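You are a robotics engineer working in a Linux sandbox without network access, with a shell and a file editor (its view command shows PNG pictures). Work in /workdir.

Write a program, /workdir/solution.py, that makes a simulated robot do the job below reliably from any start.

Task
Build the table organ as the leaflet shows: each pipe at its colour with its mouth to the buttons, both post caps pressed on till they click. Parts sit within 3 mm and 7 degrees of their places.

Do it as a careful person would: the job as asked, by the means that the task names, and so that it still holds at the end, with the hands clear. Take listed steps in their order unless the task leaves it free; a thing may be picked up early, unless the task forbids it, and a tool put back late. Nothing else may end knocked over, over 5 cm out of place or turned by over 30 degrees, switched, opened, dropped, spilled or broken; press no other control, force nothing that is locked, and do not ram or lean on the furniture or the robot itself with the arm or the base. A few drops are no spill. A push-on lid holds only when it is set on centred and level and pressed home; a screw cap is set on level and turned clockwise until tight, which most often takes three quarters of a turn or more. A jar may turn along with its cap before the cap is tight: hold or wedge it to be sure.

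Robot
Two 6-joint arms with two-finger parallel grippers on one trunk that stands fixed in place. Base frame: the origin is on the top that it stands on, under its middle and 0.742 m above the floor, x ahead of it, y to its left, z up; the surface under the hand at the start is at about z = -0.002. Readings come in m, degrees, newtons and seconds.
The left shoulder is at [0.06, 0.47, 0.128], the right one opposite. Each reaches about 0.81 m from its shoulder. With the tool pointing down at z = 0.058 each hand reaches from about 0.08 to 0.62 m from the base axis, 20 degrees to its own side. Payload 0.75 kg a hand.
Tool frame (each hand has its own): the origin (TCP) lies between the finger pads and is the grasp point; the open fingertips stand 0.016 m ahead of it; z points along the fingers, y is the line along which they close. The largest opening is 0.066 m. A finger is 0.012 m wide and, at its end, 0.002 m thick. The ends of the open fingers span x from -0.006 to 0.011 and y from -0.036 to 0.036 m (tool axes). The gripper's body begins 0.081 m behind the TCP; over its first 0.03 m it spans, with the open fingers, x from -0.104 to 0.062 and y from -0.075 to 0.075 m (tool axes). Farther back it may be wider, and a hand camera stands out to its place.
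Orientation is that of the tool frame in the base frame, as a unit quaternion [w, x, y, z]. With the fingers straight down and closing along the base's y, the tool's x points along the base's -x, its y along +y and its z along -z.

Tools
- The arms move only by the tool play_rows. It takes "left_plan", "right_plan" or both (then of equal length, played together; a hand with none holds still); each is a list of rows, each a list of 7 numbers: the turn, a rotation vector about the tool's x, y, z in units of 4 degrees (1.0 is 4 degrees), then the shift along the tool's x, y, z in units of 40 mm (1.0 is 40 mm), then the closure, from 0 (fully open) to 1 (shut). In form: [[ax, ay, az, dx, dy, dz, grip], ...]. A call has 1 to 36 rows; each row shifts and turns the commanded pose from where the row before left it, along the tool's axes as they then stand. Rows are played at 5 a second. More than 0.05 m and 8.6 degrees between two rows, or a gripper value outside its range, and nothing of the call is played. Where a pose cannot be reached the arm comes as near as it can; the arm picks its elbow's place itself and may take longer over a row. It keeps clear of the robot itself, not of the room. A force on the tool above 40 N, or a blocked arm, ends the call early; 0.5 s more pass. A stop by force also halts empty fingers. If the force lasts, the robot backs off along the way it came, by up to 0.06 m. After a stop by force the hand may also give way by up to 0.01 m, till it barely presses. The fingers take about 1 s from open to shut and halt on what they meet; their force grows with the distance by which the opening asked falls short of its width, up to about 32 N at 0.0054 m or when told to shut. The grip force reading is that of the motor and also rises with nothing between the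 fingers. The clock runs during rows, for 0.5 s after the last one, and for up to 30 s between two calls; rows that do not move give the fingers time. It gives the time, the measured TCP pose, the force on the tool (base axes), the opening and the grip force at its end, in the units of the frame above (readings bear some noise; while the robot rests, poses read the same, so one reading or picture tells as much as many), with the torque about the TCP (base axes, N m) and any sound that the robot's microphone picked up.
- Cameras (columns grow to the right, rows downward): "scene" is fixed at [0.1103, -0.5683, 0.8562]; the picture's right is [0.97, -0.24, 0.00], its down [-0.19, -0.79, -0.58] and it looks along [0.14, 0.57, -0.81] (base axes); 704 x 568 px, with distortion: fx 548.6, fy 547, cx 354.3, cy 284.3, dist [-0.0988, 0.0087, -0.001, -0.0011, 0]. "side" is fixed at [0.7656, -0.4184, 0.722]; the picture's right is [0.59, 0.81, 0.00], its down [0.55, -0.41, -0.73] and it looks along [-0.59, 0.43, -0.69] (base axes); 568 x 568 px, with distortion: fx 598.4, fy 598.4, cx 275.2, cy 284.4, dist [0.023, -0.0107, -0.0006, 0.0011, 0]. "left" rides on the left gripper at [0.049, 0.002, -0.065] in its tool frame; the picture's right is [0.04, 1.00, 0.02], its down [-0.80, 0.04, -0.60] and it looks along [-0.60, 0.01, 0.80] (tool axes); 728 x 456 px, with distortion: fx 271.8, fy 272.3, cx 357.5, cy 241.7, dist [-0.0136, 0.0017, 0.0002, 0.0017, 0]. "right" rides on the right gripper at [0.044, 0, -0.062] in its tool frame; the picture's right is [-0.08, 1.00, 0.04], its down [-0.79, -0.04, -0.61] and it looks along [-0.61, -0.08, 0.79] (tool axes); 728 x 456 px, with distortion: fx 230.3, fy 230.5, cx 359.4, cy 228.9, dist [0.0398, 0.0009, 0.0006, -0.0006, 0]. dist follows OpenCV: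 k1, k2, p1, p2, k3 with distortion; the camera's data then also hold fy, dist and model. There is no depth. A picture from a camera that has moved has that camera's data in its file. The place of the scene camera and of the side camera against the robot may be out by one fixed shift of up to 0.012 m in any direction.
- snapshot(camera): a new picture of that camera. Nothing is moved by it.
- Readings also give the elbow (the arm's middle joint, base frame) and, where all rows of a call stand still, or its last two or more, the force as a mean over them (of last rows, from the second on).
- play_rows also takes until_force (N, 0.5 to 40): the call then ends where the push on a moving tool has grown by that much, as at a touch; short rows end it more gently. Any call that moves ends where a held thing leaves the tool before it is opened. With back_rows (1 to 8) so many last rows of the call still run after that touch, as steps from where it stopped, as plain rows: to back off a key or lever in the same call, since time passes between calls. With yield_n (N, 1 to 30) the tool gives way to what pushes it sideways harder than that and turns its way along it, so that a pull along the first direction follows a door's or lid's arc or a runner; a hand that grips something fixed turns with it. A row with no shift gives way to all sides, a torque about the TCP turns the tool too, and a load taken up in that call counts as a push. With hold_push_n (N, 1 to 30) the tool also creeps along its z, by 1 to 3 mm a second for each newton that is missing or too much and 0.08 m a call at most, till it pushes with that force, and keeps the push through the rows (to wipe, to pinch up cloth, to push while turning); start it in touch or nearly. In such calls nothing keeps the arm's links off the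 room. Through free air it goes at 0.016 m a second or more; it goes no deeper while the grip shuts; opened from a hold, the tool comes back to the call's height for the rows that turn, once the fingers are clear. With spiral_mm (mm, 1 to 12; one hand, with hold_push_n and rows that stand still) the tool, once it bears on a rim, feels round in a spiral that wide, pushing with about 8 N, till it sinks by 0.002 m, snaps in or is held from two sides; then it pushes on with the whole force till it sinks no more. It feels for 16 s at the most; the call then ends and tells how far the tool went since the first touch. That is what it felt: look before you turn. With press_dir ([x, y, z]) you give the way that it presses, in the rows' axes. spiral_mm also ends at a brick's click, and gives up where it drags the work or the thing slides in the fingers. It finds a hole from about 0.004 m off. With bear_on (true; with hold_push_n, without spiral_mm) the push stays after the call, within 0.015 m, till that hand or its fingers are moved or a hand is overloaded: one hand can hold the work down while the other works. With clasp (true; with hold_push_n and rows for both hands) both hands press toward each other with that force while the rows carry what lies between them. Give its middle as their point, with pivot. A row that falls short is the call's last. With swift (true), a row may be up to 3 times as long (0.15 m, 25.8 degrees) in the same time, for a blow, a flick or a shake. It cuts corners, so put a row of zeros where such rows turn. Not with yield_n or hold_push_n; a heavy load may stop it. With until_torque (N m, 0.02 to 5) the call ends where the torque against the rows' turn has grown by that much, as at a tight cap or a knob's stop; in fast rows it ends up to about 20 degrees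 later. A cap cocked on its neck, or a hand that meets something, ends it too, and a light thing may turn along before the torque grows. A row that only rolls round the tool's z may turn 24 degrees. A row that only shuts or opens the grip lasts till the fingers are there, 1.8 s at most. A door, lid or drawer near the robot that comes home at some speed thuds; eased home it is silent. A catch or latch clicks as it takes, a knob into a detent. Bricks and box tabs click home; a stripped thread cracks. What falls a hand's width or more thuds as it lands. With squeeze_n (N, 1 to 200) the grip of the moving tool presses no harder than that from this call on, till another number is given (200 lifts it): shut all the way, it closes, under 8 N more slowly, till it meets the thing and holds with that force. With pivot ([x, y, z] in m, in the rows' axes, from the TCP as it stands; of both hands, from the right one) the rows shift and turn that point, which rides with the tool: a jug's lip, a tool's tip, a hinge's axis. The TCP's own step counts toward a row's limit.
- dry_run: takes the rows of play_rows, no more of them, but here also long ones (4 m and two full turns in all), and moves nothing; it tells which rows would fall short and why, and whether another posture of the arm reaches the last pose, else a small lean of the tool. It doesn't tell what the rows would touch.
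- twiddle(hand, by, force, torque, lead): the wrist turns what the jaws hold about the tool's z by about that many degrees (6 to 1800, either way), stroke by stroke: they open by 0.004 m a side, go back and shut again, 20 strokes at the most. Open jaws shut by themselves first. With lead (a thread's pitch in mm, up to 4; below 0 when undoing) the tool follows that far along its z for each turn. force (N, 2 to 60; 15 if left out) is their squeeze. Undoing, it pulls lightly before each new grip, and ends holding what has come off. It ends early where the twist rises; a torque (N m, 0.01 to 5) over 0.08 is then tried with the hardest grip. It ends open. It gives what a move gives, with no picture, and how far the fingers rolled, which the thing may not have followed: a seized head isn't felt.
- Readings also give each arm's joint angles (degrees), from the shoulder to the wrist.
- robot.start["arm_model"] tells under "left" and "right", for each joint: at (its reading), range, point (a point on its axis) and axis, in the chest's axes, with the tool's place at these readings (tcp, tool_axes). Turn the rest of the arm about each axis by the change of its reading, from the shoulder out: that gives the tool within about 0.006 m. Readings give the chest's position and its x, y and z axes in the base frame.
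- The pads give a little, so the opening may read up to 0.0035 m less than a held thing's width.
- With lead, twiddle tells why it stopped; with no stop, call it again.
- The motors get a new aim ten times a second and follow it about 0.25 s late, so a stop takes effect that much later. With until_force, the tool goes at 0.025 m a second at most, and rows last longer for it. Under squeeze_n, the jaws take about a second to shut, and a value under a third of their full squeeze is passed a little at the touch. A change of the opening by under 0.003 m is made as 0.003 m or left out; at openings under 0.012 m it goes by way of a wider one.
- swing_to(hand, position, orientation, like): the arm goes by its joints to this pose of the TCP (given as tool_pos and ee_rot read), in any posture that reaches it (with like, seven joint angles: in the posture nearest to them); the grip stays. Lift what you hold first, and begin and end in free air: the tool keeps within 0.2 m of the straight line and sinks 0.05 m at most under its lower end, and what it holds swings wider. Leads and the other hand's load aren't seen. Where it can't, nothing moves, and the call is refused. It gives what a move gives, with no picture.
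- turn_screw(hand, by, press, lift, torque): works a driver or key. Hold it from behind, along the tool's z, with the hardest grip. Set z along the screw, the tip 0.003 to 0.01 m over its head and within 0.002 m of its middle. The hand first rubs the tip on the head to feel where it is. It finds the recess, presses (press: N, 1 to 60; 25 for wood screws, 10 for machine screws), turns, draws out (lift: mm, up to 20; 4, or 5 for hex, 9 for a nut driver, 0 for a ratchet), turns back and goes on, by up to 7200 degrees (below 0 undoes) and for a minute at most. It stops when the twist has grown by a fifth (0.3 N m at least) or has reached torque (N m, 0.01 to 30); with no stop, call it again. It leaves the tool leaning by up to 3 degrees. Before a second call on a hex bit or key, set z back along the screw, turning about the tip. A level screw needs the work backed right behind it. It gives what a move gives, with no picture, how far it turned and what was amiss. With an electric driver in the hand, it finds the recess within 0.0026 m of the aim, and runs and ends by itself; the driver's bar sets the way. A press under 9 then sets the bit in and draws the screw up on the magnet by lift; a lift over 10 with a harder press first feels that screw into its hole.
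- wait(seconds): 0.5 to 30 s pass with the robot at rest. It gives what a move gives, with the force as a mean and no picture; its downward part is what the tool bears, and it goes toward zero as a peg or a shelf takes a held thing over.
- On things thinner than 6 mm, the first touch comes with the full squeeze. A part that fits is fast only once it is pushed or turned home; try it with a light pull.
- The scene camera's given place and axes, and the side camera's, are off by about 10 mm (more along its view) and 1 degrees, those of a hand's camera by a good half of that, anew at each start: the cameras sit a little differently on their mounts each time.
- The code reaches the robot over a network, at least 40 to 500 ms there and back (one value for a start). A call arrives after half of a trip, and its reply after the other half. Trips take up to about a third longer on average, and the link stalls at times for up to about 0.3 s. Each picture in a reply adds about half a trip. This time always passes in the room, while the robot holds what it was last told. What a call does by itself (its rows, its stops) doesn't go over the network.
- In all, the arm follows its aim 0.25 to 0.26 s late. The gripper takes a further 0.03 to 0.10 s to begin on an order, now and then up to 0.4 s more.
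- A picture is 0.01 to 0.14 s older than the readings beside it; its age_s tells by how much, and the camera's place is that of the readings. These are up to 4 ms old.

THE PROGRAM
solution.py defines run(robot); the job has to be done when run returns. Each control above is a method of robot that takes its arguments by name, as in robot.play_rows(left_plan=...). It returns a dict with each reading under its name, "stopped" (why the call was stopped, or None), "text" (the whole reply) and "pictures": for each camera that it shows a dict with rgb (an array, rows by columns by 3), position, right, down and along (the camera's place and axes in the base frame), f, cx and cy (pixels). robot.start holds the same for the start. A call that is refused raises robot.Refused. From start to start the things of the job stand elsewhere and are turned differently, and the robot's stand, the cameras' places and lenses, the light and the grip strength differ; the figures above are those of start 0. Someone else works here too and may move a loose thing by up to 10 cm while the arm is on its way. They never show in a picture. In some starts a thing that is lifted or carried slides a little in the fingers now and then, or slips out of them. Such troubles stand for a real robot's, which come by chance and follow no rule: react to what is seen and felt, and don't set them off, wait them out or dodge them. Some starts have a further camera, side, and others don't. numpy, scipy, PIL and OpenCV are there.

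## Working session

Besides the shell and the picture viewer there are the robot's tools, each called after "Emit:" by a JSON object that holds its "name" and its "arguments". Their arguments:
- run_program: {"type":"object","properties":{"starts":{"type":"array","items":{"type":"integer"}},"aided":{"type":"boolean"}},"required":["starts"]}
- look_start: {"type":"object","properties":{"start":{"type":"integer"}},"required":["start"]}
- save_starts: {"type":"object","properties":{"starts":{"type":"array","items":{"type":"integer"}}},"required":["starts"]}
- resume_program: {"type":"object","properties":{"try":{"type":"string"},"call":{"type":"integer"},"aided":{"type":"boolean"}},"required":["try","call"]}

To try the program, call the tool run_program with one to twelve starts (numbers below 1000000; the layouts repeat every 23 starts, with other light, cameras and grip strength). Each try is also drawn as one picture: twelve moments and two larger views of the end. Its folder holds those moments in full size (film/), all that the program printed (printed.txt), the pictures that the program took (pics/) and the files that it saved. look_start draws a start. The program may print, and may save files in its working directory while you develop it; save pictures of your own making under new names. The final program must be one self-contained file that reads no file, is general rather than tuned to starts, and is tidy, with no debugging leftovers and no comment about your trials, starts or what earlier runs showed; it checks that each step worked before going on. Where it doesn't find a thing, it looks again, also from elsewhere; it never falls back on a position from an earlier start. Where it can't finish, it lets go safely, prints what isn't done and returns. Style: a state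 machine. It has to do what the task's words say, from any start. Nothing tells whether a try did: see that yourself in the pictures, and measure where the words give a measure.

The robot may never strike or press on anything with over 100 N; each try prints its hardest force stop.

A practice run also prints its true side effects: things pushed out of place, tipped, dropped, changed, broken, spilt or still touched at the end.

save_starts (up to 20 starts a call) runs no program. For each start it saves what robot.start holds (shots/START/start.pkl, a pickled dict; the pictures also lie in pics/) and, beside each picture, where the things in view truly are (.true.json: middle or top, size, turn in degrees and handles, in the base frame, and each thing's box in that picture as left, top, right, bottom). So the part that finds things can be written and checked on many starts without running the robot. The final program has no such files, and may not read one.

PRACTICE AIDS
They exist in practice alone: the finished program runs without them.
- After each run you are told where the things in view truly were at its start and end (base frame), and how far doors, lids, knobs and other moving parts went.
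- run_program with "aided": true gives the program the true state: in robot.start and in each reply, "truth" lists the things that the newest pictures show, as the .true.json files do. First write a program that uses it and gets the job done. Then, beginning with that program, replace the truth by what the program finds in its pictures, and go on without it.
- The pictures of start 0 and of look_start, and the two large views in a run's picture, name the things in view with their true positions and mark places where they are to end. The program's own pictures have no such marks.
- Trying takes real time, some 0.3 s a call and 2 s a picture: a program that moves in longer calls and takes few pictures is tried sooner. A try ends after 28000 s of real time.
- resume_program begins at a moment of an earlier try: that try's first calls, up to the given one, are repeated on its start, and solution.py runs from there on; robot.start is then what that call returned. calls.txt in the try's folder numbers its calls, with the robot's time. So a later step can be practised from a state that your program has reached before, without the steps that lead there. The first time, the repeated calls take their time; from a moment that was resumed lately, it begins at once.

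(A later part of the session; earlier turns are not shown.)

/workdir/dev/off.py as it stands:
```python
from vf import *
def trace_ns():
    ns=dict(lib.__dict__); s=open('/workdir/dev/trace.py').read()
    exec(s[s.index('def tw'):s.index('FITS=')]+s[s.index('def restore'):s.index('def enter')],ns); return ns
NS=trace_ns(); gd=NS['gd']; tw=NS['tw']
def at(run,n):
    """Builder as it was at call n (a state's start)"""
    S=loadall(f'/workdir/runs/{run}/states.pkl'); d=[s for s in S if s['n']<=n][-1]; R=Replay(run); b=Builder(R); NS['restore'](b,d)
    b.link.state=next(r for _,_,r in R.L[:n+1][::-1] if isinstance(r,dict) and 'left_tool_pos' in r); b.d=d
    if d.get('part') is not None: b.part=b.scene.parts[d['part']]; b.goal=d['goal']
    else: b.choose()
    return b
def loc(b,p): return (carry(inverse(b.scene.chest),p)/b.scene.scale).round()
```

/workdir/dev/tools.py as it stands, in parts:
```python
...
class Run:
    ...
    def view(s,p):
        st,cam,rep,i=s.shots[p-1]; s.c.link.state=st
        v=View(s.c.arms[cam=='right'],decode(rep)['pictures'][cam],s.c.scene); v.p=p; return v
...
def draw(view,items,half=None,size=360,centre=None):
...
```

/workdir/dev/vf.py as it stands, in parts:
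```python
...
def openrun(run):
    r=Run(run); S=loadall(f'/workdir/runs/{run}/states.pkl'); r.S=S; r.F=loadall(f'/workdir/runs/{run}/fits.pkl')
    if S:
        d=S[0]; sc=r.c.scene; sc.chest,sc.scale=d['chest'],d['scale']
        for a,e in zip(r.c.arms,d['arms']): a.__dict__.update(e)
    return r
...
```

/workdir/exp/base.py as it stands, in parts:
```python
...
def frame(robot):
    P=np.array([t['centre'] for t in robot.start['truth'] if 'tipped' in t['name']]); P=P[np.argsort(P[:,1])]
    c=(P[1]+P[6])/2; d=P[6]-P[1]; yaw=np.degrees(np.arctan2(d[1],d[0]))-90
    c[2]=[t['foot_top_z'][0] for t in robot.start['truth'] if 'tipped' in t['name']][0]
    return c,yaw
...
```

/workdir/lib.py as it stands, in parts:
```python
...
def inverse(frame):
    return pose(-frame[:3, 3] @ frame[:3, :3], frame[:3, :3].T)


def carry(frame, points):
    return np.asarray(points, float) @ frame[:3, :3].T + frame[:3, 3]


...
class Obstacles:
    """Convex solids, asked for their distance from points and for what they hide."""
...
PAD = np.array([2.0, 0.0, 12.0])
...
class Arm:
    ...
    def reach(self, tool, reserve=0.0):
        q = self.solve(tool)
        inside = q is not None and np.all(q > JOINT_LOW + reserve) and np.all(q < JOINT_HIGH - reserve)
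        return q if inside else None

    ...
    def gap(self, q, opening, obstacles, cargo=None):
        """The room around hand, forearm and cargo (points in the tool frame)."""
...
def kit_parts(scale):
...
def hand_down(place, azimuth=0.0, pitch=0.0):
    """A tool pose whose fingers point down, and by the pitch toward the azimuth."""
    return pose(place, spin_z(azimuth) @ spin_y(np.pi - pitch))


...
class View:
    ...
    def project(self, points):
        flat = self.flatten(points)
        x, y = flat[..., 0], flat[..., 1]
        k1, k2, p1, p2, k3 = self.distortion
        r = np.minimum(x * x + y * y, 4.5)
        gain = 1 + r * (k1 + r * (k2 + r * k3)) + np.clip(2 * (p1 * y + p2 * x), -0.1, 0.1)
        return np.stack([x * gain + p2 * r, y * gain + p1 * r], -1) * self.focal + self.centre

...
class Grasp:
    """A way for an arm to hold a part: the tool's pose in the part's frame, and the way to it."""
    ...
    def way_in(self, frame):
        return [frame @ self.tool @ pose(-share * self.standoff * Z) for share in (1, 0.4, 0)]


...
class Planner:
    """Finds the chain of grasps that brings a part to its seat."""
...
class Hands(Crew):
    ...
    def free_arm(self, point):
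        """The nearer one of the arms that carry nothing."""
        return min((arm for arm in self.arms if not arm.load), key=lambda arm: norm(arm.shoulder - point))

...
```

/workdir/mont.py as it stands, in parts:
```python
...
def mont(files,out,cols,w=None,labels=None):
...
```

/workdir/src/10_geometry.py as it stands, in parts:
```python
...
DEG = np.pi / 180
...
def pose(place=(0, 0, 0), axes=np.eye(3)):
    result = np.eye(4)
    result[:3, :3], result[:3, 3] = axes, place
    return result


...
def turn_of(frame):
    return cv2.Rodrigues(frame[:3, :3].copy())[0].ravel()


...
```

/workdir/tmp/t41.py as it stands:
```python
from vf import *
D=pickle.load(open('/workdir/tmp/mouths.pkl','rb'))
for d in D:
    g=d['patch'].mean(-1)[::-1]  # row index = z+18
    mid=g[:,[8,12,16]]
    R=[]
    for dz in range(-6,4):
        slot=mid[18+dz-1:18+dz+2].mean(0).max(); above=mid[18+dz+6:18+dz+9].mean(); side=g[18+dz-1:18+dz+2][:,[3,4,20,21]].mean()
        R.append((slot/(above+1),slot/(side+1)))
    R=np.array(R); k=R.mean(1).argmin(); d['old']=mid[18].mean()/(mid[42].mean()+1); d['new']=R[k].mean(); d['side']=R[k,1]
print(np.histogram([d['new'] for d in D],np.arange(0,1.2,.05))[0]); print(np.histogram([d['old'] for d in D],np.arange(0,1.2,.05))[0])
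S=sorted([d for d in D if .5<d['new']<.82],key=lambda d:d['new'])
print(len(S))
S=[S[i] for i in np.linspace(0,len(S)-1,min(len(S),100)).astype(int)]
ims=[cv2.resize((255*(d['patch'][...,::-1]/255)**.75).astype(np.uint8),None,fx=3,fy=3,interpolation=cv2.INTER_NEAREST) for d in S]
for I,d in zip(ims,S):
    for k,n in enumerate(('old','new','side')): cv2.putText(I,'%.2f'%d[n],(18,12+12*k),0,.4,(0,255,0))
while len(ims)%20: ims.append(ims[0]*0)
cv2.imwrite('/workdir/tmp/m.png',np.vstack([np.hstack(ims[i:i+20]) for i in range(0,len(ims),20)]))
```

View /workdir/tmp/m.png

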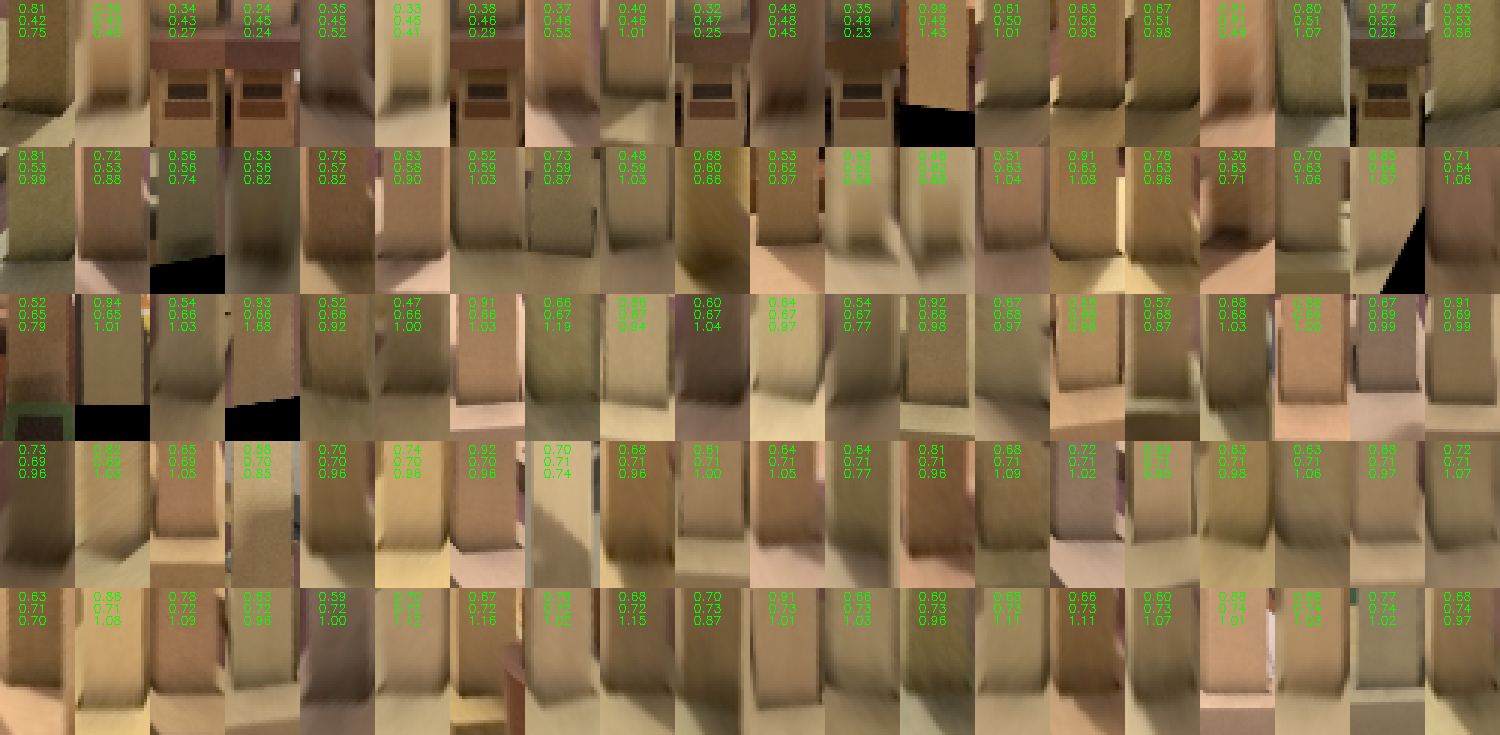

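```bash
cd /workdir; python3 - <<'E'
s=open('/workdir/tmp/t41.py').read()
s=s.replace("k=R[:,0].argmin()","k=R.mean(1).argmin()").replace("d['new']=R[k,0]","d['new']=R[k].mean()").replace(".42<d['new']<.74",".5<d['new']<.82")
open('/workdir/tmp/t41.py','w').write(s)
E
./py tmp/t41.py
```

```text
[  2   0   0   0  62 171  73  22  12   6   5   3   6  11  17  22  84 129 127 213  60  16  10]
[  0   0  12  94 135  53  24  14   4  11  19  22  39  75  62  85  70  68  68 101  61  10   8]
86
```

View /workdir/tmp/m.png

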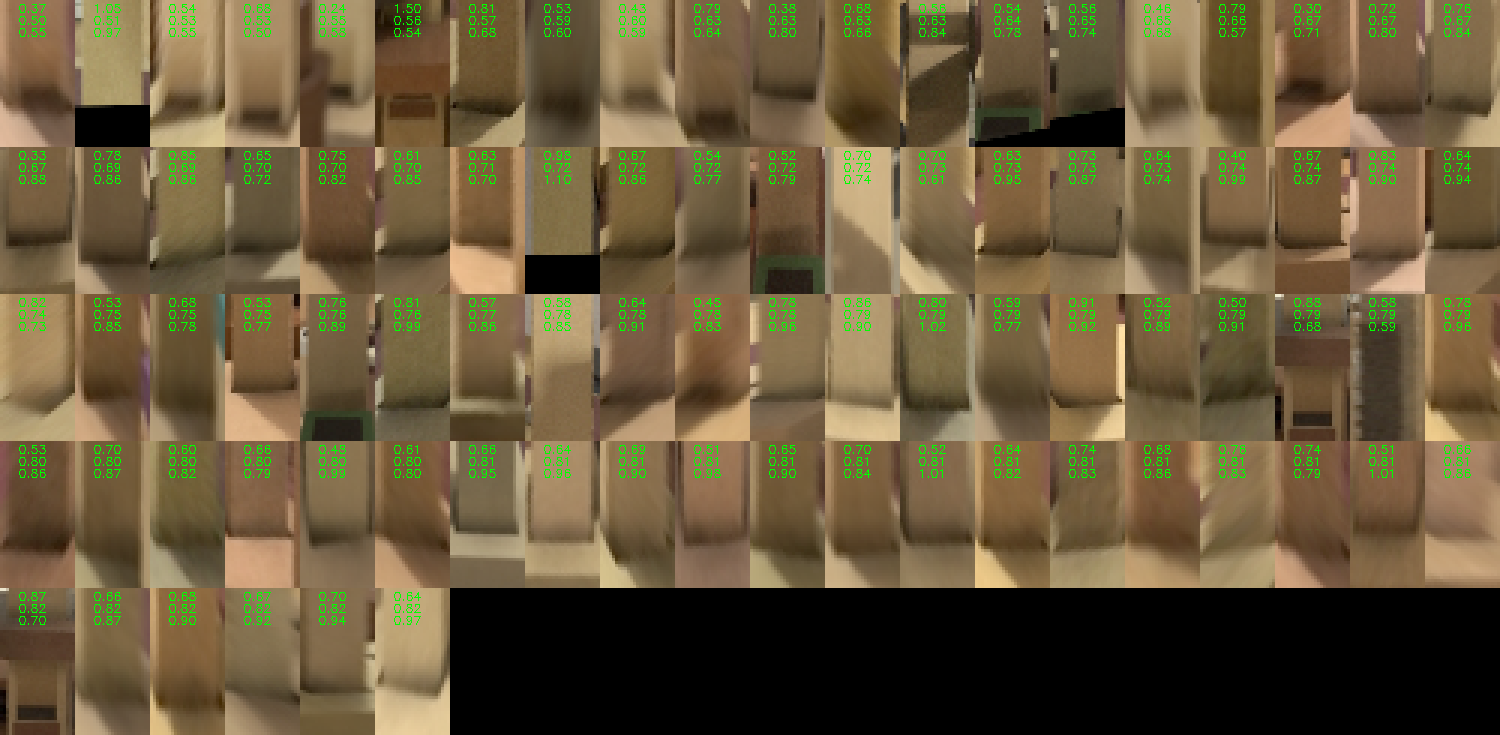

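```bash
cd /workdir; n=$(grep "STATE lower button 1" runs/018_start4/log.txt | head -1 | awk '{print $1}'); ./lg 018_start4 $((n-12)) $((n+75)) "travel|  sight|  line|TEXT" | cut -c1-130; echo ...; n=$(grep "STATE review" runs/018_start4/log.txt | head -1 | awk '{print $1}');  ./lg 018_start4 $n 9999 "travel|  line|TEXT|sight dark|sight brown|sight .* pipe" | cut -c1-130 | head -40
```

```text
1117 p340 grip l 17.30
1118 p340 STATE plan button 1 cpu 377
1119 p341 measure left FAILED
1119 p341 chain l(h28 p-30 a-0)
1119 p341 STATE present button 1 cpu 377
1123 p342 measure left FAILED
1127 p343 measure r [3.3 -9.8 21.6 -2.5 8.9 -59.9] d [-0.1 -0.5 0.3] doubt 1.17
1127 p343 STATE lower button 1 cpu 378
1129 p344 measure own [0.6 3.1 11.7 0.1 -0.3 -59.9] d [0.0 0.1 0.0] doubt 1.70
1130 p345 measure r [1.5 3.0 11.2 -1.2 -0.0 -60.1] d [0.1 0.0 -0.0] doubt 0.66
1135 p345 feel moved [9.3 2.8 -14.8]
1136 p346 measure own [14.5 2.5 -21.2 0.5 -1.5 -59.1] d [0.0 0.2 -0.4] doubt 1.55
1137 p347 measure r [15.2 1.6 -20.9 -0.2 -0.2 -59.4] d [-0.0 0.0 0.0] doubt 1.15
1139 p348 measure own [-2.5 2.2 9.1 0.8 -1.6 -59.7] d [-0.1 0.1 -0.3] doubt 1.48
1140 p349 measure r [-3.0 1.6 10.7 -0.1 -0.1 -59.9] d [0. 0.2 0.1] doubt 0.48
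1145 p349 feel moved [2.0 0.1 -16.2]
1146 p350 measure own [2.0 0.4 -22.0 0.9 -1.1 -60.1] d [-0.1 0.1 -0.1] doubt 1.25
1147 p351 measure r [1.2 1.3 -22.2 1.4 -2.3 -60.3] d [0.2 0.3 0.6] doubt 1.05
1147 p351 STATE release button 1 cpu 380
1151 p353 measure left FAILED
1151 p353 measure r [0.9 1.8 -22.0 0.5 -2.0 -60.4] d [0.2 0.0 -0.0] doubt 1.55
1151 p353 STATE review button 1 cpu 381
1161 p355 measure l [0.3 0.0 -48.5 -0.4 -0.4 0.3] d [0.0 0.0 0.] doubt 1.02
1161 p355 measure l [0.1 -0.0 -48.1 -1.5 1.4 1.7] d [-0.3 0.2 0.3] doubt 1.09
1161 p355 measure l [-0.2 0.2 -48.8 0.8 -0.0 1.7] d [0.1 0.0 -0.1] doubt 1.03
1161 p355 measure l [-0.7 -0.0 -48.8 1.6 -0.9 -0.1] d [0.2 -0.1 -0.1] doubt 1.04
1161 p355 measure l [0.1 0.3 -49.1 0. -0.4 1.2] d [0.0 0.0 -0.0] doubt 1.05
1161 p355 measure l [-1.3 -0.1 -47.8 0.3 -0.2 -0.1] d [-0.2 0.0 0.1] doubt 1.00
1161 p355 measure l [1.5 1.0 -49.8 -0.1 -0.6 0.8] d [0.3 0.3 -0.3] doubt 1.12
1161 p355 measure l [0.9 -0.2 -50.0 1.1 -0.4 0.8] d [0.5 -0.0 -0.4] doubt 1.01
1161 p355 measure l [1. 0.5 -15.6 -0.5 -0.4 -0.0] d [0.4 0.3 -0.6] doubt 1.17
1161 p355 measure l [0.9 -0.6 -15.1 -0.7 -0.8 0.0] d [0.4 -0.1 -0.6] doubt 1.19
1161 p355 measure l [0.7 0.4 -15.1 -0.2 0.1 -0.0] d [0.3 0.2 -0.5] doubt 1.28
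1161 p355 measure l [1.1 -0.3 -15.2 -0.8 -0.5 0.0] d [0.4 -0.0 -0.5] doubt 1.08
1161 p355 measure l [0.9 -1.8 -14.2 -0.0 -0.2 0.0] d [-0.0 -0.3 0.3] doubt 1.41
1161 p355 measure l [-0.9 0.3 -15.4 -0.2 0.4 -0.] d [0.1 -0.2 -0.4] doubt 1.37
1169 p357 measure r [-1.3 0.1 -48.4 0.4 -0.5 0.4] d [-0.2 0.0 0.1] doubt 1.12
1169 p357 measure r [0.0 0.1 -49.2 -0.0 -0.4 0.5] d [0.1 0.1 -0.1] doubt 1.19
1169 p357 measure r [-0.5 0.4 -48.5 0.1 -0.6 0.0] d [-0.1 0.0 0.0] doubt 1.14
1169 p357 measure r [0.7 0.6 -49.5 0.3 -0.0 1.1] d [0.4 0.2 -0.3] doubt 1.14
1169 p357 measure r [-0.6 -0.1 -48.2 -0.0 -0.4 -0.5] d [-0.1 0.0 0.1] doubt 1.16
1169 p357 measure r [0.5 -0.3 -49.2 0.0 0.1 0.1] d [0.3 0.1 -0.2] doubt 1.12
1169 p357 measure r [-1.6 0.0 -47.6 -0. 0.3 0.5] d [-0.6 0.4 0.5] doubt 1.23
1169 p357 measure r [-0.8 -2.1 -48.0 -0.5 -0.4 0.7] d [-0.5 -0.1 0.4] doubt 1.15
1169 p357 measure right FAILED
1169 p357 measure r [0.9 -0.2 -15.1 -0.3 0.5 -0.] d [0.5 0.4 -0.7] doubt 1.63
1169 p357 measure right FAILED
1169 p357 measure r [0.3 -0.2 -15.2 -0.1 0.4 0.] d [0.3 0.2 -0.6] doubt 1.54
1169 p357 measure r [0.4 -0.1 -14.7 -0.7 -0.6 -0.] d [0.3 -0.0 -0.3] doubt 1.33
1169 p357 measure r [0.2 0.0 -14.3 -0.6 -0.1 -0.0] d [0.2 0.1 0.0] doubt 1.59
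1169 p357 measure r [0.5 -0.1 -15.1 -0.5 -0.8 0.0] d [0.3 -0.1 -0.5] doubt 1.35
1169 p357 measure right FAILED
1169 p357 measure r [0.3 -0.6 -15.1 0.1 -0.3 0.0] d [0.3 -0.4 -0.6] doubt 1.46
1169 p357 measure right FAILED
1169 p357 STATE finish button 1 cpu 385
1171 p357 cpu 384.20
...
1151 p353 sight white button l 352 0.3 32 [-0.1 0.0 0.6 -0.0 0.0 -0.0]
1151 p353 measure left FAILED
1151 p353 sight white button r 353 0.4 36 [-0.5 0.6 0.2 -0.2 -1.4 -0.0]
1151 p353 measure r [0.9 1.8 -22.0 0.5 -2.0 -60.4] d [0.2 0.0 -0.0] doubt 1.55
1151 p353 STATE review button 1 cpu 381
1161 p355 measure l [0.3 0.0 -48.5 -0.4 -0.4 0.3] d [0.0 0.0 0.] doubt 1.02
1161 p355 measure l [0.1 -0.0 -48.1 -1.5 1.4 1.7] d [-0.3 0.2 0.3] doubt 1.09
1161 p355 measure l [-0.2 0.2 -48.8 0.8 -0.0 1.7] d [0.1 0.0 -0.1] doubt 1.03
1161 p355 measure l [-0.7 -0.0 -48.8 1.6 -0.9 -0.1] d [0.2 -0.1 -0.1] doubt 1.04
1161 p355 measure l [0.1 0.3 -49.1 0. -0.4 1.2] d [0.0 0.0 -0.0] doubt 1.05
1161 p355 measure l [-1.3 -0.1 -47.8 0.3 -0.2 -0.1] d [-0.2 0.0 0.1] doubt 1.00
1161 p355 measure l [1.5 1.0 -49.8 -0.1 -0.6 0.8] d [0.3 0.3 -0.3] doubt 1.12
1161 p355 measure l [0.9 -0.2 -50.0 1.1 -0.4 0.8] d [0.5 -0.0 -0.4] doubt 1.01
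1161 p355 sight white button l 354 0.8 38 [1.0 0.9 -1.9 0.8 -0.5 -0.0]
1161 p355 measure l [1. 0.5 -15.6 -0.5 -0.4 -0.0] d [0.4 0.3 -0.6] doubt 1.17
1161 p355 sight white button l 355 0.8 40 [0.5 -1.5 -0.1 0.7 -0.3 0.]
1161 p355 measure l [0.9 -0.6 -15.1 -0.7 -0.8 0.0] d [0.4 -0.1 -0.6] doubt 1.19
1161 p355 sight white button l 354 0.8 40 [0.8 0.9 -1.3 -0.0 -0.3 0.0]
1161 p355 measure l [0.7 0.4 -15.1 -0.2 0.1 -0.0] d [0.3 0.2 -0.5] doubt 1.28
1161 p355 sight white button l 355 0.8 38 [0.7 -0.9 -0.6 0.9 -0.6 -0.1]
1161 p355 measure l [1.1 -0.3 -15.2 -0.8 -0.5 0.0] d [0.4 -0.0 -0.5] doubt 1.08
1161 p355 sight white button l 354 0.5 42 [1.2 -1.9 0.4 0.1 -0.2 0.1]
1161 p355 measure l [0.9 -1.8 -14.2 -0.0 -0.2 0.0] d [-0.0 -0.3 0.3] doubt 1.41
1161 p355 sight white button l 355 0.5 19 [-2.1 1.8 -1.6 -0.9 -0.2 -0.2]
1161 p355 measure l [-0.9 0.3 -15.4 -0.2 0.4 -0.] d [0.1 -0.2 -0.4] doubt 1.37
1169 p357 measure r [-1.3 0.1 -48.4 0.4 -0.5 0.4] d [-0.2 0.0 0.1] doubt 1.12
1169 p357 measure r [0.0 0.1 -49.2 -0.0 -0.4 0.5] d [0.1 0.1 -0.1] doubt 1.19
1169 p357 measure r [-0.5 0.4 -48.5 0.1 -0.6 0.0] d [-0.1 0.0 0.0] doubt 1.14
1169 p357 measure r [0.7 0.6 -49.5 0.3 -0.0 1.1] d [0.4 0.2 -0.3] doubt 1.14
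1169 p357 measure r [-0.6 -0.1 -48.2 -0.0 -0.4 -0.5] d [-0.1 0.0 0.1] doubt 1.16
1169 p357 measure r [0.5 -0.3 -49.2 0.0 0.1 0.1] d [0.3 0.1 -0.2] doubt 1.12
1169 p357 measure r [-1.6 0.0 -47.6 -0. 0.3 0.5] d [-0.6 0.4 0.5] doubt 1.23
1169 p357 measure r [-0.8 -2.1 -48.0 -0.5 -0.4 0.7] d [-0.5 -0.1 0.4] doubt 1.15
1169 p357 sight white button r 356 0.0 0 [0. 0. 0. 0. 0. 0.]
1169 p357 measure right FAILED
1169 p357 sight white button r 357 0.6 42 [1.1 0.7 -1.5 -0.7 -0.7 -0.0]
1169 p357 measure r [0.9 -0.2 -15.1 -0.3 0.5 -0.] d [0.5 0.4 -0.7] doubt 1.63
1169 p357 sight white button r 356 0.0 0 [0. 0. 0. 0. 0. 0.]
1169 p357 measure right FAILED
1169 p357 sight white button r 357 0.7 42 [0.5 0.2 -1.4 -0.5 -0.3 -0.2]
```

```bash
cd /workdir; ./py dev/vf.py 018_start4 5 310 340:90 341:110 343:60 345:60 347:60 351:60 352:110 353:60 354:140 355:140; grep -E "STATE (release|find|lay_down)|SETBACK" runs/018_start4/log.txt | awk '$1>700' | sed -E 's/^ *([0-9]+) +[0-9.]+ /\1 /; s/  +/ /g; s/cpu.*//' | tr '\n' ';'
```

```text
701 p209 STATE release white pipe ;714 p213 STATE lay_down button 4 ;757 p225 STATE release button 4 ;795 p239 STATE release button 3 ;825 p249 STATE release button 2 ;833 p252 SETBACK pick the white button was not seen in its place;842 p254 STATE find button 1 ;856 p258 SETBACK pick the white button was not seen in its place;865 p260 STATE find button 1 ;883 p265 SETBACK pick the white button was not seen in its place;896 p268 SETBACK pick the white button was not seen in its place;905 p270 STATE find button 1 ;984 p296 STATE release button 5 ;1012 p306 STATE release button 6 ;1040 p316 STATE release button 7 ;1048 p319 SETBACK pick the white button was not seen in its place;1057 p321 STATE find button 8 ;1106 p337 STATE release button 8 ;1147 p351 STATE release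 button 1 ;
```

View /workdir/tmp/m.png

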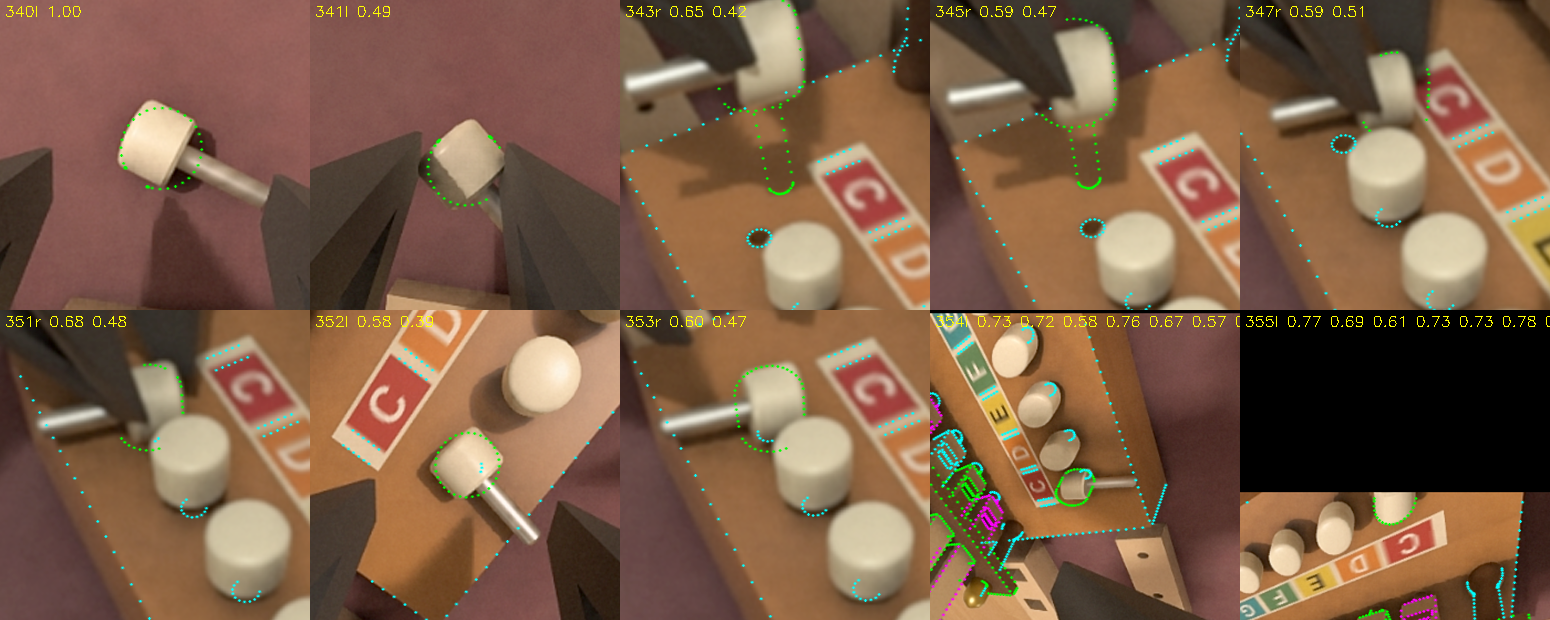

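```bash
cd /workdir; cat > dev/cf.py <<'E'
# cf.py kind runs... : failed confirms (first of each series)
from vf import *
ims=[];lab=[]
for run in sys.argv[2:]:
    r=openrun(run); sc=r.c.scene; shapes={p.name:p.shape for p in kit_parts(sc.scale)}; lastp=-9
    for f in r.F:
        if f[0]=='confirm' and not f[4] and sys.argv[1] in f[1]:
            if f[2]>lastp+2:
                v=r.view(f[2]); c=v.project(carry(f[3],Z*shapes[f[1]].length*.7))
                ims.append(draw(v,[(shapes[f[1]],f[3],Obstacles(f[5]))],130,225,c)); lab.append('%s %d%s %s'%(run[9:],f[2],v.arm.side[0],(carry(inverse(sc.chest),f[3][:3,3])/sc.scale).round().astype(int)))
            lastp=f[2]
print(len(ims)); mont(ims[:35],'/workdir/tmp/m.png',7,None,lab[:35])
E
./py dev/cf.py button 018_start{0,1,2,3,4,5,6,7,10,15}
```

```text
30
```

View /workdir/tmp/m.png

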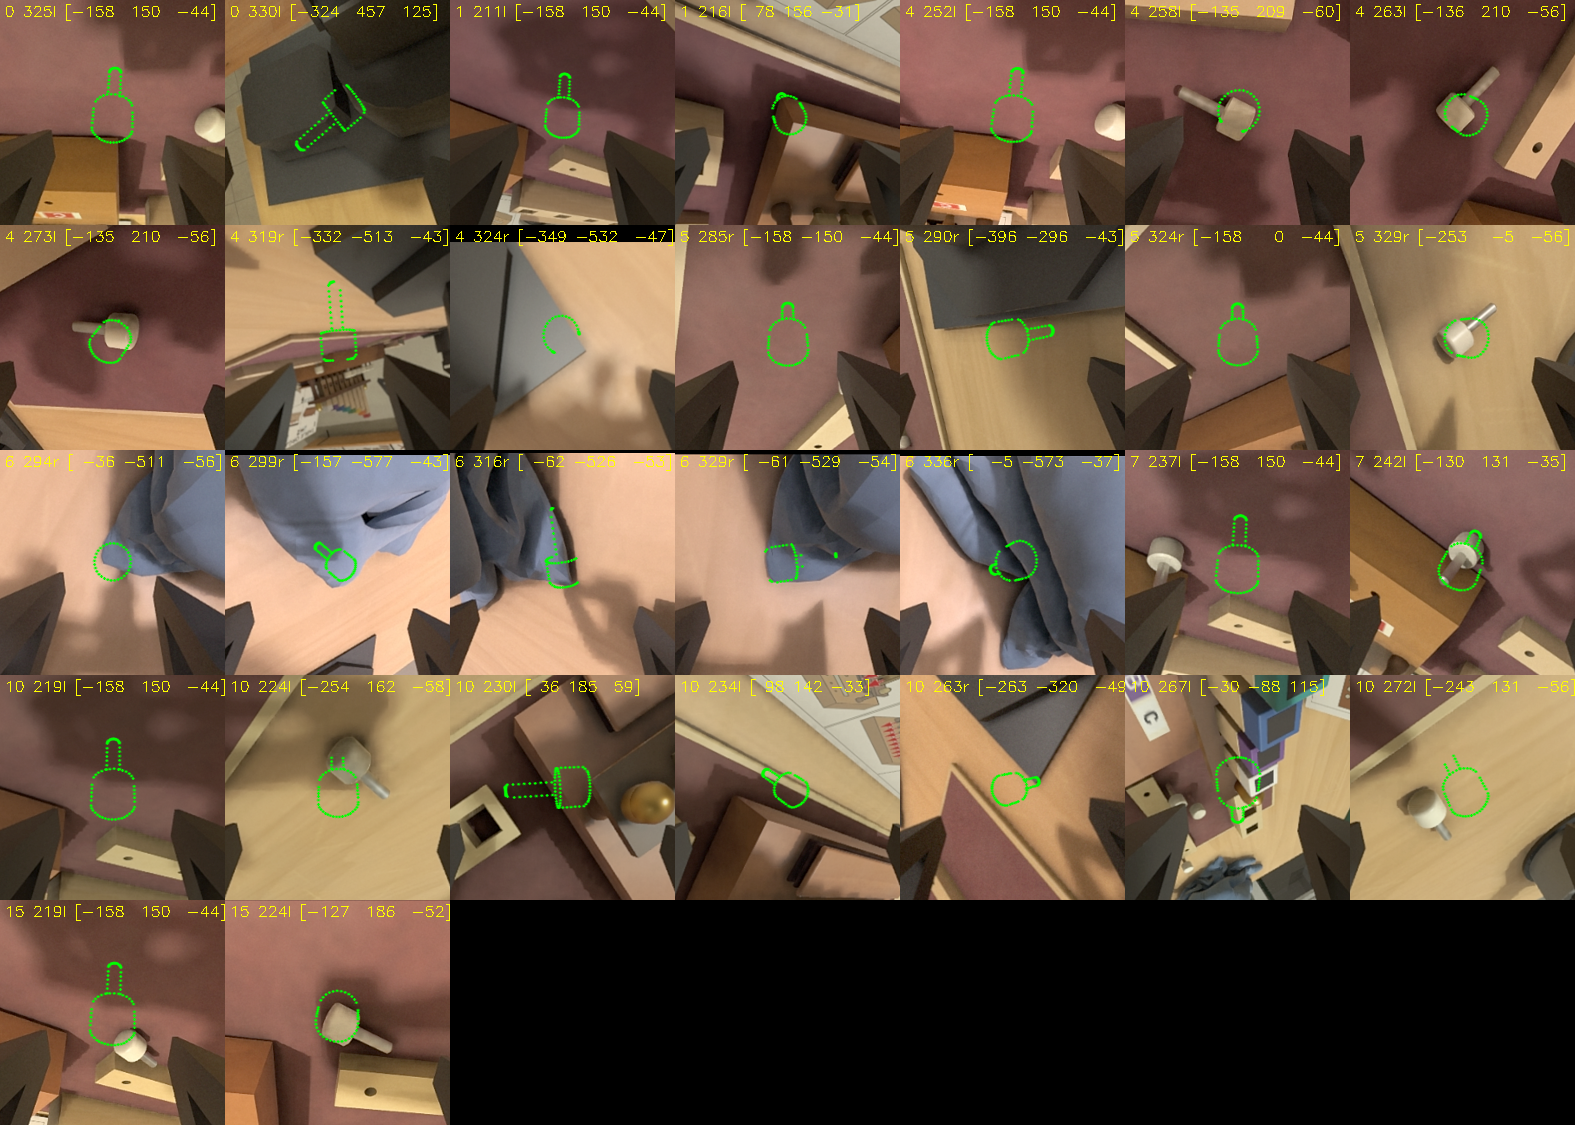

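```bash
cd /workdir; for r in 0 1 2 3 4 5 6 7 10 15; do echo "== $r"; awk '/STATE/{s=$5" "$6" "$7} / chain /{ if (s ~ /button/) {$2="";$3="";$4=""; print s, $0}}' runs/018_start$r/log.txt | sed -E 's/  +/ /g; s/button //' | head -22 | tr '\n' ';' | cut -c1-900; echo; done
```

```text
== 0
pick 4 1031 l(h29 p-15 a-0);plan 4 1041 l(h28 p-15 a0);pick 3 1063 l(h29 p-45 a30);plan 3 1072 l(h29 p-51 a30);pick 2 1093 l(h29 p30 a-120);plan 2 1101 l(h29 p26 a-120) resting l(h29 p30 a60);pick 2 1107 l(h29 p30 a-0);plan 2 1115 l(h29 p31 a0);pick 1 1145 l(h29 p30 a-0);pick 1 1200 l(h29 p30 a30);pick 1 1210 l(h29 p30 a-0);plan 1 1219 l(h29 p30 a0);plan 1 1230 l(h21 p35 a1);

== 1
pick 4 587 l(h30 p-15 a-30);plan 4 597 l(h30 p-15 a-30);pick 3 628 l(h30 p30 a60);plan 3 637 l(h31 p31 a60);pick 2 657 l(h30 p30 a-0);plan 2 665 l(h31 p29 a0);pick 1 685 l(h30 p30 a90);plan 1 693 l(h32 p28 a90) resting l(h30 p30 a90);pick 1 702 l(h30 p30 a30);pick 1 770 l(h30 p75 a-0);plan 1 779 l(h29 p74 a0);pick 5 799 r(h30 p30 a120);plan 5 808 r(h31 p30 a120);pick 6 829 r(h30 p30 a90);plan 6 837 r(h28 p30 a90);pick 7 858 r(h30 p15 a-120);plan 7 866 r(h30 p19 a-120);pick 8 886 r(h30 p15 a150);plan 8 894 r(h31 p17 a150);

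== 2
pick 4 830 l(h30 p-15 a-60);plan 4 839 l(h30 p-11 a-60) resting r(h30 p-15 a-60);pick 4 845 l(h30 p-15 a-0);plan 4 853 l(h28 p-14 a-0);pick 3 875 l(h30 p-30 a-0);plan 3 884 l(h29 p-28 a0);pick 2 906 l(h30 p-30 a30);plan 2 915 l(h29 p-30 a30);pick 1 936 l(h30 p-15 a150);plan 1 946 l(h31 p-14 a150);pick 5 966 r(h30 p-30 a-30);plan 5 975 r(h29 p-30 a-30);pick 6 996 r(h30 p-15 a-0);plan 6 1004 r(h29 p-15 a-0);pick 7 1024 r(h30 p15 a90);plan 7 1032 r(h30 p15 a90);pick 8 1057 chain no way was found to bring the white button to its seat;pick 8 1057 r(h30 p30 a150);plan 8 1066 r(h33 p30 a150);

== 3
pick 4 662 l(h30 p-15 a-60);plan 4 671 l(h30 p-14 a-60);pick 3 692 l(h30 p30 a-120);plan 3 700 l(h28 p29 a-120) resting l(h30 p30 a-120);pick 3 706 l(h30 p30 a-0);plan 3 714 l(h30 p33 a0);pick 2 734 l(h30 p-30 a-0);plan 2 742 l(h30 p-28 a0) resting l(h30 p30 a180);pick 2 750 l(h30 p30 a30);plan 2 758 l(h29 p31 a30);pick 1 779 l(h30 p30 a-0);plan 1 790 l(h29 p27 a-0) resting l(h30 p30 a-0);pick 1 796 l(h30 p30 a30);plan 1 804 l(h27 p31 a30);pick 5 825 r(h30 p-30 a-60);plan 5 835 r(h28 p-28 a-60);pick 6 856 r(h30 p30 a120);plan 6 865 r(h28 p28 a120);pick 7 885 r(h30 p15 a90);plan 7 893 r(h28 p16 a90);pick 8 913 r(h30 p15 a-120);plan 8 921 r(h28 p17 a-120);

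== 4
pick 4 705 l(h29 p-15 a-30);plan 4 714 l(h30 p-4 a-30) resting l(h29 p-15 a-30);pick 4 720 l(h29 p-15 a-30);plan 4 728 l(h30 p-11 a-30);pick 3 761 l(h29 p-30 a180);plan 3 769 l(h28 p-30 a-180);pick 2 799 l(h29 p-30 a-0);plan 2 807 l(h29 p-30 a-0);pick 1 829 l(h29 p30 a-0);pick 1 851 l(h29 p-30 a180);pick 1 879 l(h29 p30 a30);pick 1 892 l(h29 p-30 a-120);pick 5 959 r(h29 p-30 a-90);plan 5 968 r(h29 p-30 a-90);pick 6 988 r(h29 p30 a-60);plan 6 996 r(h29 p30 a-60);pick 7 1016 r(h29 p15 a120);plan 7 1024 r(h29 p17 a120);pick 8 1044 r(h29 p60 a60);pick 8 1081 r(h29 p0 a-90);plan 8 1090 r(h29 p-1 a-90);pick 1 1110 l(h29 p-30 a-0);

== 5
pick 4 721 l(h30 p-30 a-150);plan 4 730 l(h31 p-30 a-150);pick 3 752 l(h30 p30 a60);plan 3 761 l(h30 p31 a60);pick 2 781 l(h30 p30 a60);plan 2 789 l(h29 p32 a60);pick 1 809 l(h30 p30 a-120);plan 1 817 l(h28 p30 a-120);pick 5 837 r(h30 p30 a-60);plan 5 846 r(h29 p28 a-60) resting r(h30 p30 a-60);pick 5 854 r(h30 p30 a-30);plan 5 862 r(h31 p30 a-30) resting r(h30 p30 a-30);pick 5 868 r(h30 p30 a90);plan 5 876 r(h30 p27 a90);pick 6 897 r(h30 p-30 a90);plan 6 905 r(h28 p-30 a90);pick 7 925 r(h30 p15 a-60);pick 7 955 chain no way was found to bring the white button to its seat;pick 7 955 chain no way was found to bring the white button to its seat;pick 7 955 chain no way was found to bring the white button to its seat;pick 7 959 chain no way was found to bring the white button to its seat;pick 7 959 chain no way was found to bring the white button to its seat;

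== 6
pick 4 759 l(h30 p-15 a-30);plan 4 768 l(h31 p-14 a-30);pick 3 789 l(h30 p30 a60);plan 3 797 l(h32 p31 a60);pick 2 817 l(h30 p30 a-120);plan 2 825 l(h30 p29 a-120);pick 1 845 l(h30 p30 a-120);plan 1 853 l(h31 p26 a-120);pick 5 873 r(h30 p30 a120);plan 5 882 r(h29 p31 a120);pick 6 905 r(h30 p30 a120);plan 6 913 r(h30 p31 a120);pick 7 943 r(h30 p-30 a120);pick 7 970 chain no way was found to bring the white button to its seat;pick 7 970 r(h30 p75 a-30);pick 7 980 chain no way was found to bring the white button to its seat;pick 7 980 chain no way was found to bring the white button to its seat;pick 7 980 r(h30 p75 a-30);pick 7 990 chain no way was found to bring the white button to its seat;pick 7 990 chain no way was found to bring the white button to its seat;pick 7 990 r(h30 p75 a-30);pick 7 1003 chain no way was found to bring the white button to its seat;

== 7
pick 4 715 l(h30 p-15 a-0);plan 4 725 l(h31 p-12 a0);pick 3 747 l(h30 p30 a-120);plan 3 755 l(h30 p30 a-120) resting l(h30 p30 a-120);pick 3 761 l(h30 p30 a-120);plan 3 769 l(h32 p30 a-120);pick 2 789 l(h30 p30 a90);plan 2 797 l(h32 p28 a90);pick 1 817 l(h30 p30 a30);pick 1 844 chain no way was found to bring the white button to its seat;pick 1 844 chain no way was found to bring the white button to its seat;pick 1 844 l(h30 p-135 a-90) resting l(h30 p60 a90);plan 1 854 l(h30 p-132 a-90) resting l(h30 p-60 a-90);pick 1 863 l(h30 p-60 a180);plan 1 871 l(h31 p-59 a-180);pick 5 892 r(h30 p30 a120);plan 5 902 r(h29 p30 a120);plan 5 922 r(h33 p35 a117);pick 6 955 r(h30 p30 a120);plan 6 963 r(h33 p28 a120);plan 6 982 r(h31 p31 a119);pick 7 1012 r(h30 p30 a-60);

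== 10
pick 4 616 l(h30 p-15 a-0);plan 4 626 l(h30 p-11 a0);pick 3 647 l(h30 p30 a-120);plan 3 655 l(h29 p28 a-120);pick 2 675 l(h30 p30 a-0);plan 2 683 l(h31 p27 a0) resting l(h30 p30 a-0);pick 2 689 l(h30 p30 a-0);plan 2 697 l(h31 p28 a0);pick 1 717 l(h30 p30 a30);pick 1 868 l(h30 p-60 a150);pick 1 900 l(h30 p75 a-0);plan 1 909 l(h29 p73 a0);pick 5 929 r(h30 p30 a-90);plan 5 939 r(h26 p35 a-90);pick 6 961 r(h30 p30 a90);plan 6 969 r(h28 p36 a90);pick 7 989 r(h30 p15 a120);plan 7 997 r(h28 p17 a120);pick 8 1018 r(h30 p15 a120);plan 8 1026 r(h31 p16 a120);

== 15
pick 4 667 l(h29 p-15 a-0);plan 4 677 l(h29 p-5 a0) resting l(h29 p-15 a-0);pick 4 683 l(h29 p-15 a60);plan 4 691 l(h27 p-15 a60);pick 3 713 l(h29 p45 a60);plan 3 722 l(h29 p45 a60) resting l(h29 p45 a60);pick 3 728 l(h29 p45 a30);plan 3 736 l(h27 p44 a30);pick 2 756 l(h29 p30 a30);pick 2 783 l(h29 p105 a-0) resting l(h29 p75 a-0);plan 2 792 l(h31 p99 a-0) resting l(h29 p75 a-0);pick 2 798 l(h29 p75 a-0);plan 2 806 l(h29 p70 a0);pick 1 826 l(h29 p30 a-0);plan 1 836 l(h28 p31 a-0);pick 5 856 r(h29 p30 a-60);plan 5 865 r(h28 p30 a-60);pick 6 888 r(h29 p30 a120);plan 6 896 r(h29 p29 a120);pick 7 916 r(h29 p15 a180);plan 7 924 r(h28 p15 a180);pick 8 944 r(h29 p0 a-0);
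```

```bash
cd /workdir; cat > tmp/t42.py <<'E'
from off import *
for run,n in (('018_start3',692),('018_start15',667),('018_start5',837)):
    b=at(run,n); part,seat=b.part,b.seat; P=Planner(b.scene,part,seat); print(run,seat.name,b.scene.scale,b.scene.chest[:3,3].round(),turn_of(b.scene.chest)[2]/DEG)
    arm=b.free_arm(seat.frame[:3,3])
    for pitch in (-75,-60,-45,-30,-15,0,15,30,45,60,75):
        row=[]
        for az in range(0,360,30):
            g=Grasp(arm,part,hand_down(part.badge[2]*Z,az*DEG,pitch*DEG)@pose(-PAD)); tools=g.way_in(seat.frame); tools.append(pose(seat.clear*Z)@tools[-1])
            qs=[arm.reach(t,2*DEG) for t in tools]
            row.append('   - ' if any(q is None for q in qs) else '%5.1f'%min(arm.gap(q,part.opening,P.obstacles) for q in qs))
        print('%4d'%pitch,int(g.fits),' '.join(row))
E
./py tmp/t42.py; grep -n "def hand_down" -A5 src/*.py; grep -n "class Obstacles" -A40 src/10_geometry.py
```

```text
018_start3 button 3 0.9575232648789271 [412.  -9.  40.] 6.579980413859869
 -75 1    -  -47.7 -30.7 -30.7    -  -30.6 -30.3    -     -     -     -     - 
 -60 1    -  -30.5 -18.4 -15.7    -   -2.3  -3.1 -10.0    -     -     -     - 
 -45 1    -  -20.8 -16.8 -12.2    -   -1.8  -3.1  -5.4    -     -     -     - 
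 -30 1    -  -18.2 -17.5 -10.6    -   -1.9  -3.1  -5.7    -     -     -     - 
 -15 1 -18.8 -18.8 -15.0 -10.6    -   -3.3  -3.1  -3.8 -13.4    -     -  -17.3
   0 1 -16.5 -13.5 -16.4 -10.6    -  -15.4 -15.0 -15.4 -14.8 -10.6 -12.9 -13.5
  15 1 -17.8 -16.6 -17.1 -10.6    -  -18.5 -19.4 -18.5 -15.9 -10.6 -15.8 -11.4
  30 1  -3.1  -5.5    -     -     -     -     -  -17.9 -17.7 -10.6 -11.8  -1.9
  45 1  -3.1  -5.6    -     -     -     -     -  -18.9 -17.0 -13.0    -   -1.8
  60 1  -3.1  -5.8    -     -     -     -     -  -18.6 -17.8 -16.4    -   -1.5
  75 1  -3.5    -     -     -     -     -     -  -45.5 -40.0 -27.0    -   -0.9
018_start15 button 4 0.929379006630892 [403. -56.  40.] -3.9062939665539207
 -75 1    -     -     -     -     -  -32.2 -32.2 -32.2    -  -47.6 -47.7 -53.3
 -60 1    -     -     -     -     -   -4.0  -1.6  -4.0    -  -29.5 -44.9 -35.3
 -45 1    -     -     -     -     -    7.3   7.3   7.3    -  -10.8 -15.8 -26.1
 -30 1 -18.9    -     -     -  -10.1   8.0   8.0   8.0    -   -8.8 -16.8 -16.8
 -15 1 -18.9 -19.1 -17.7  -8.5 -12.3   3.7   4.3  -0.1    -   -8.5 -12.7 -17.7
   0 1 -18.2 -15.2 -16.5  -8.5 -15.8 -16.7 -17.8 -14.7    -   -8.5 -12.7 -15.2
  15 1  -7.2 -15.1 -12.9  -8.5 -17.4 -18.8 -17.8 -18.8    -   -8.5 -13.7  -4.7
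  30 1   7.6   7.3  -4.6  -8.5 -16.8 -19.1 -18.7    -     -     -  -13.1   6.5
  45 1   7.3   7.3    -  -11.7 -17.9 -17.4    -     -     -     -     -    7.3
  60 1   7.1   7.1    -  -13.2 -18.2 -26.6    -     -     -     -     -    7.1
  75 1  -2.6  -0.2    -  -33.4 -36.7 -51.1    -     -     -     -     -   -3.3
018_start5 button 5 0.9817612594119749 [380. -15.  42.] 7.6052571482058005
 -75 1    -     -     -     -     -  -32.2 -28.6 -32.2 -32.2 -32.2 -46.8 -48.3
 -60 1    -     -     -     -     -   -6.4  -3.1  -1.4  -0.9 -14.6 -34.1 -43.0
 -45 1    -     -     -     -   -2.4  -5.9  -3.1  -1.8    -  -13.3 -18.6 -26.9
 -30 1 -16.3    -     -     -   -7.0  -5.6  -3.1  -2.0  -0.2 -12.5 -18.1 -18.5
 -15 1 -17.2 -17.5 -14.3 -12.5 -14.4  -3.8  -3.1  -3.3    -  -12.5 -14.1 -17.5
   0 1 -15.1 -13.9 -15.0 -12.5 -15.8 -14.2 -11.4  -7.4    -  -12.5 -14.6 -12.0
  15 1  -5.6  -9.5  -9.5 -12.5 -17.5 -15.6 -17.0 -18.2    -  -12.5 -17.0  -3.7
  30 1  -3.1  -1.9  -1.5 -12.5 -17.1 -17.5 -17.2    -     -     -  -10.6  -5.5
  45 1  -3.1  -1.8    -  -14.2 -18.3 -18.0    -     -     -     -   -2.2  -6.0
  60 1  -3.2  -1.4   4.8 -12.5 -17.0 -23.1    -     -     -     -     -   -6.0
  75 1 -21.7  -0.8    -  -31.4 -31.4 -40.8    -     -     -     -     -  -14.8
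src/40_paths.py:67:def hand_down(place, azimuth=0.0, pitch=0.0):
src/40_paths.py-68-    """A tool pose whose fingers point down, and by the pitch toward the azimuth."""
src/40_paths.py-69-    return pose(place, spin_z(azimuth) @ spin_y(np.pi - pitch))
128:class Obstacles:
129-    """Convex solids, asked for their distance from points and for what they hide."""
130-
131-    FACES = np.array([(0, 2, 3, 1), (4, 5, 7, 6), (0, 1, 5, 4), (2, 6, 7, 3), (0, 4, 6, 2), (1, 3, 7, 5)])
132-
133-    def __init__(self, solids):
134-        solids = np.array(solids)
135-        quads = solids[:, self.FACES].transpose(2, 1, 0, 3)
136-        normals = unit(np.cross(quads[2] - quads[0], quads[3] - quads[1]))
137-        middles = quads.mean(0)
138-        normals *= np.sign(((middles - solids.mean(1)) * normals).sum(-1))[..., None]
139-        self.normals = normals.reshape(-1, 3).astype(np.float32)
140-        self.levels = (normals * middles).sum(-1).reshape(-1, 1).astype(np.float32)
141-
142-    def heights(self, points):
143-        over = self.normals @ points.T.astype(np.float32) - self.levels
144-        return over.reshape(6, len(self.levels) // 6, len(points))
145-
146-    def gaps(self, points):
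147-        return self.heights(points).max(0).min(0)
148-
149-    def hide(self, eye, points, swell=0.0):
150-        return pierced(self.heights(eye[None]) - swell, self.heights(points) - swell).any(0)
151-
152-
153-def pierced(start, end):
154-    """Whether lines pass through a convex solid, by the heights of their ends over its faces."""
155-    fall = start - end
156-    fall[fall == 0] = 1e-6
157-    crossing = start / fall
158-    enter = np.where(fall > 0, crossing, 0).max(0)
159-    leave = np.where(fall < 0, crossing, 1).min(0)
160-    return np.maximum(enter, 0) < np.minimum(leave, 1)
```

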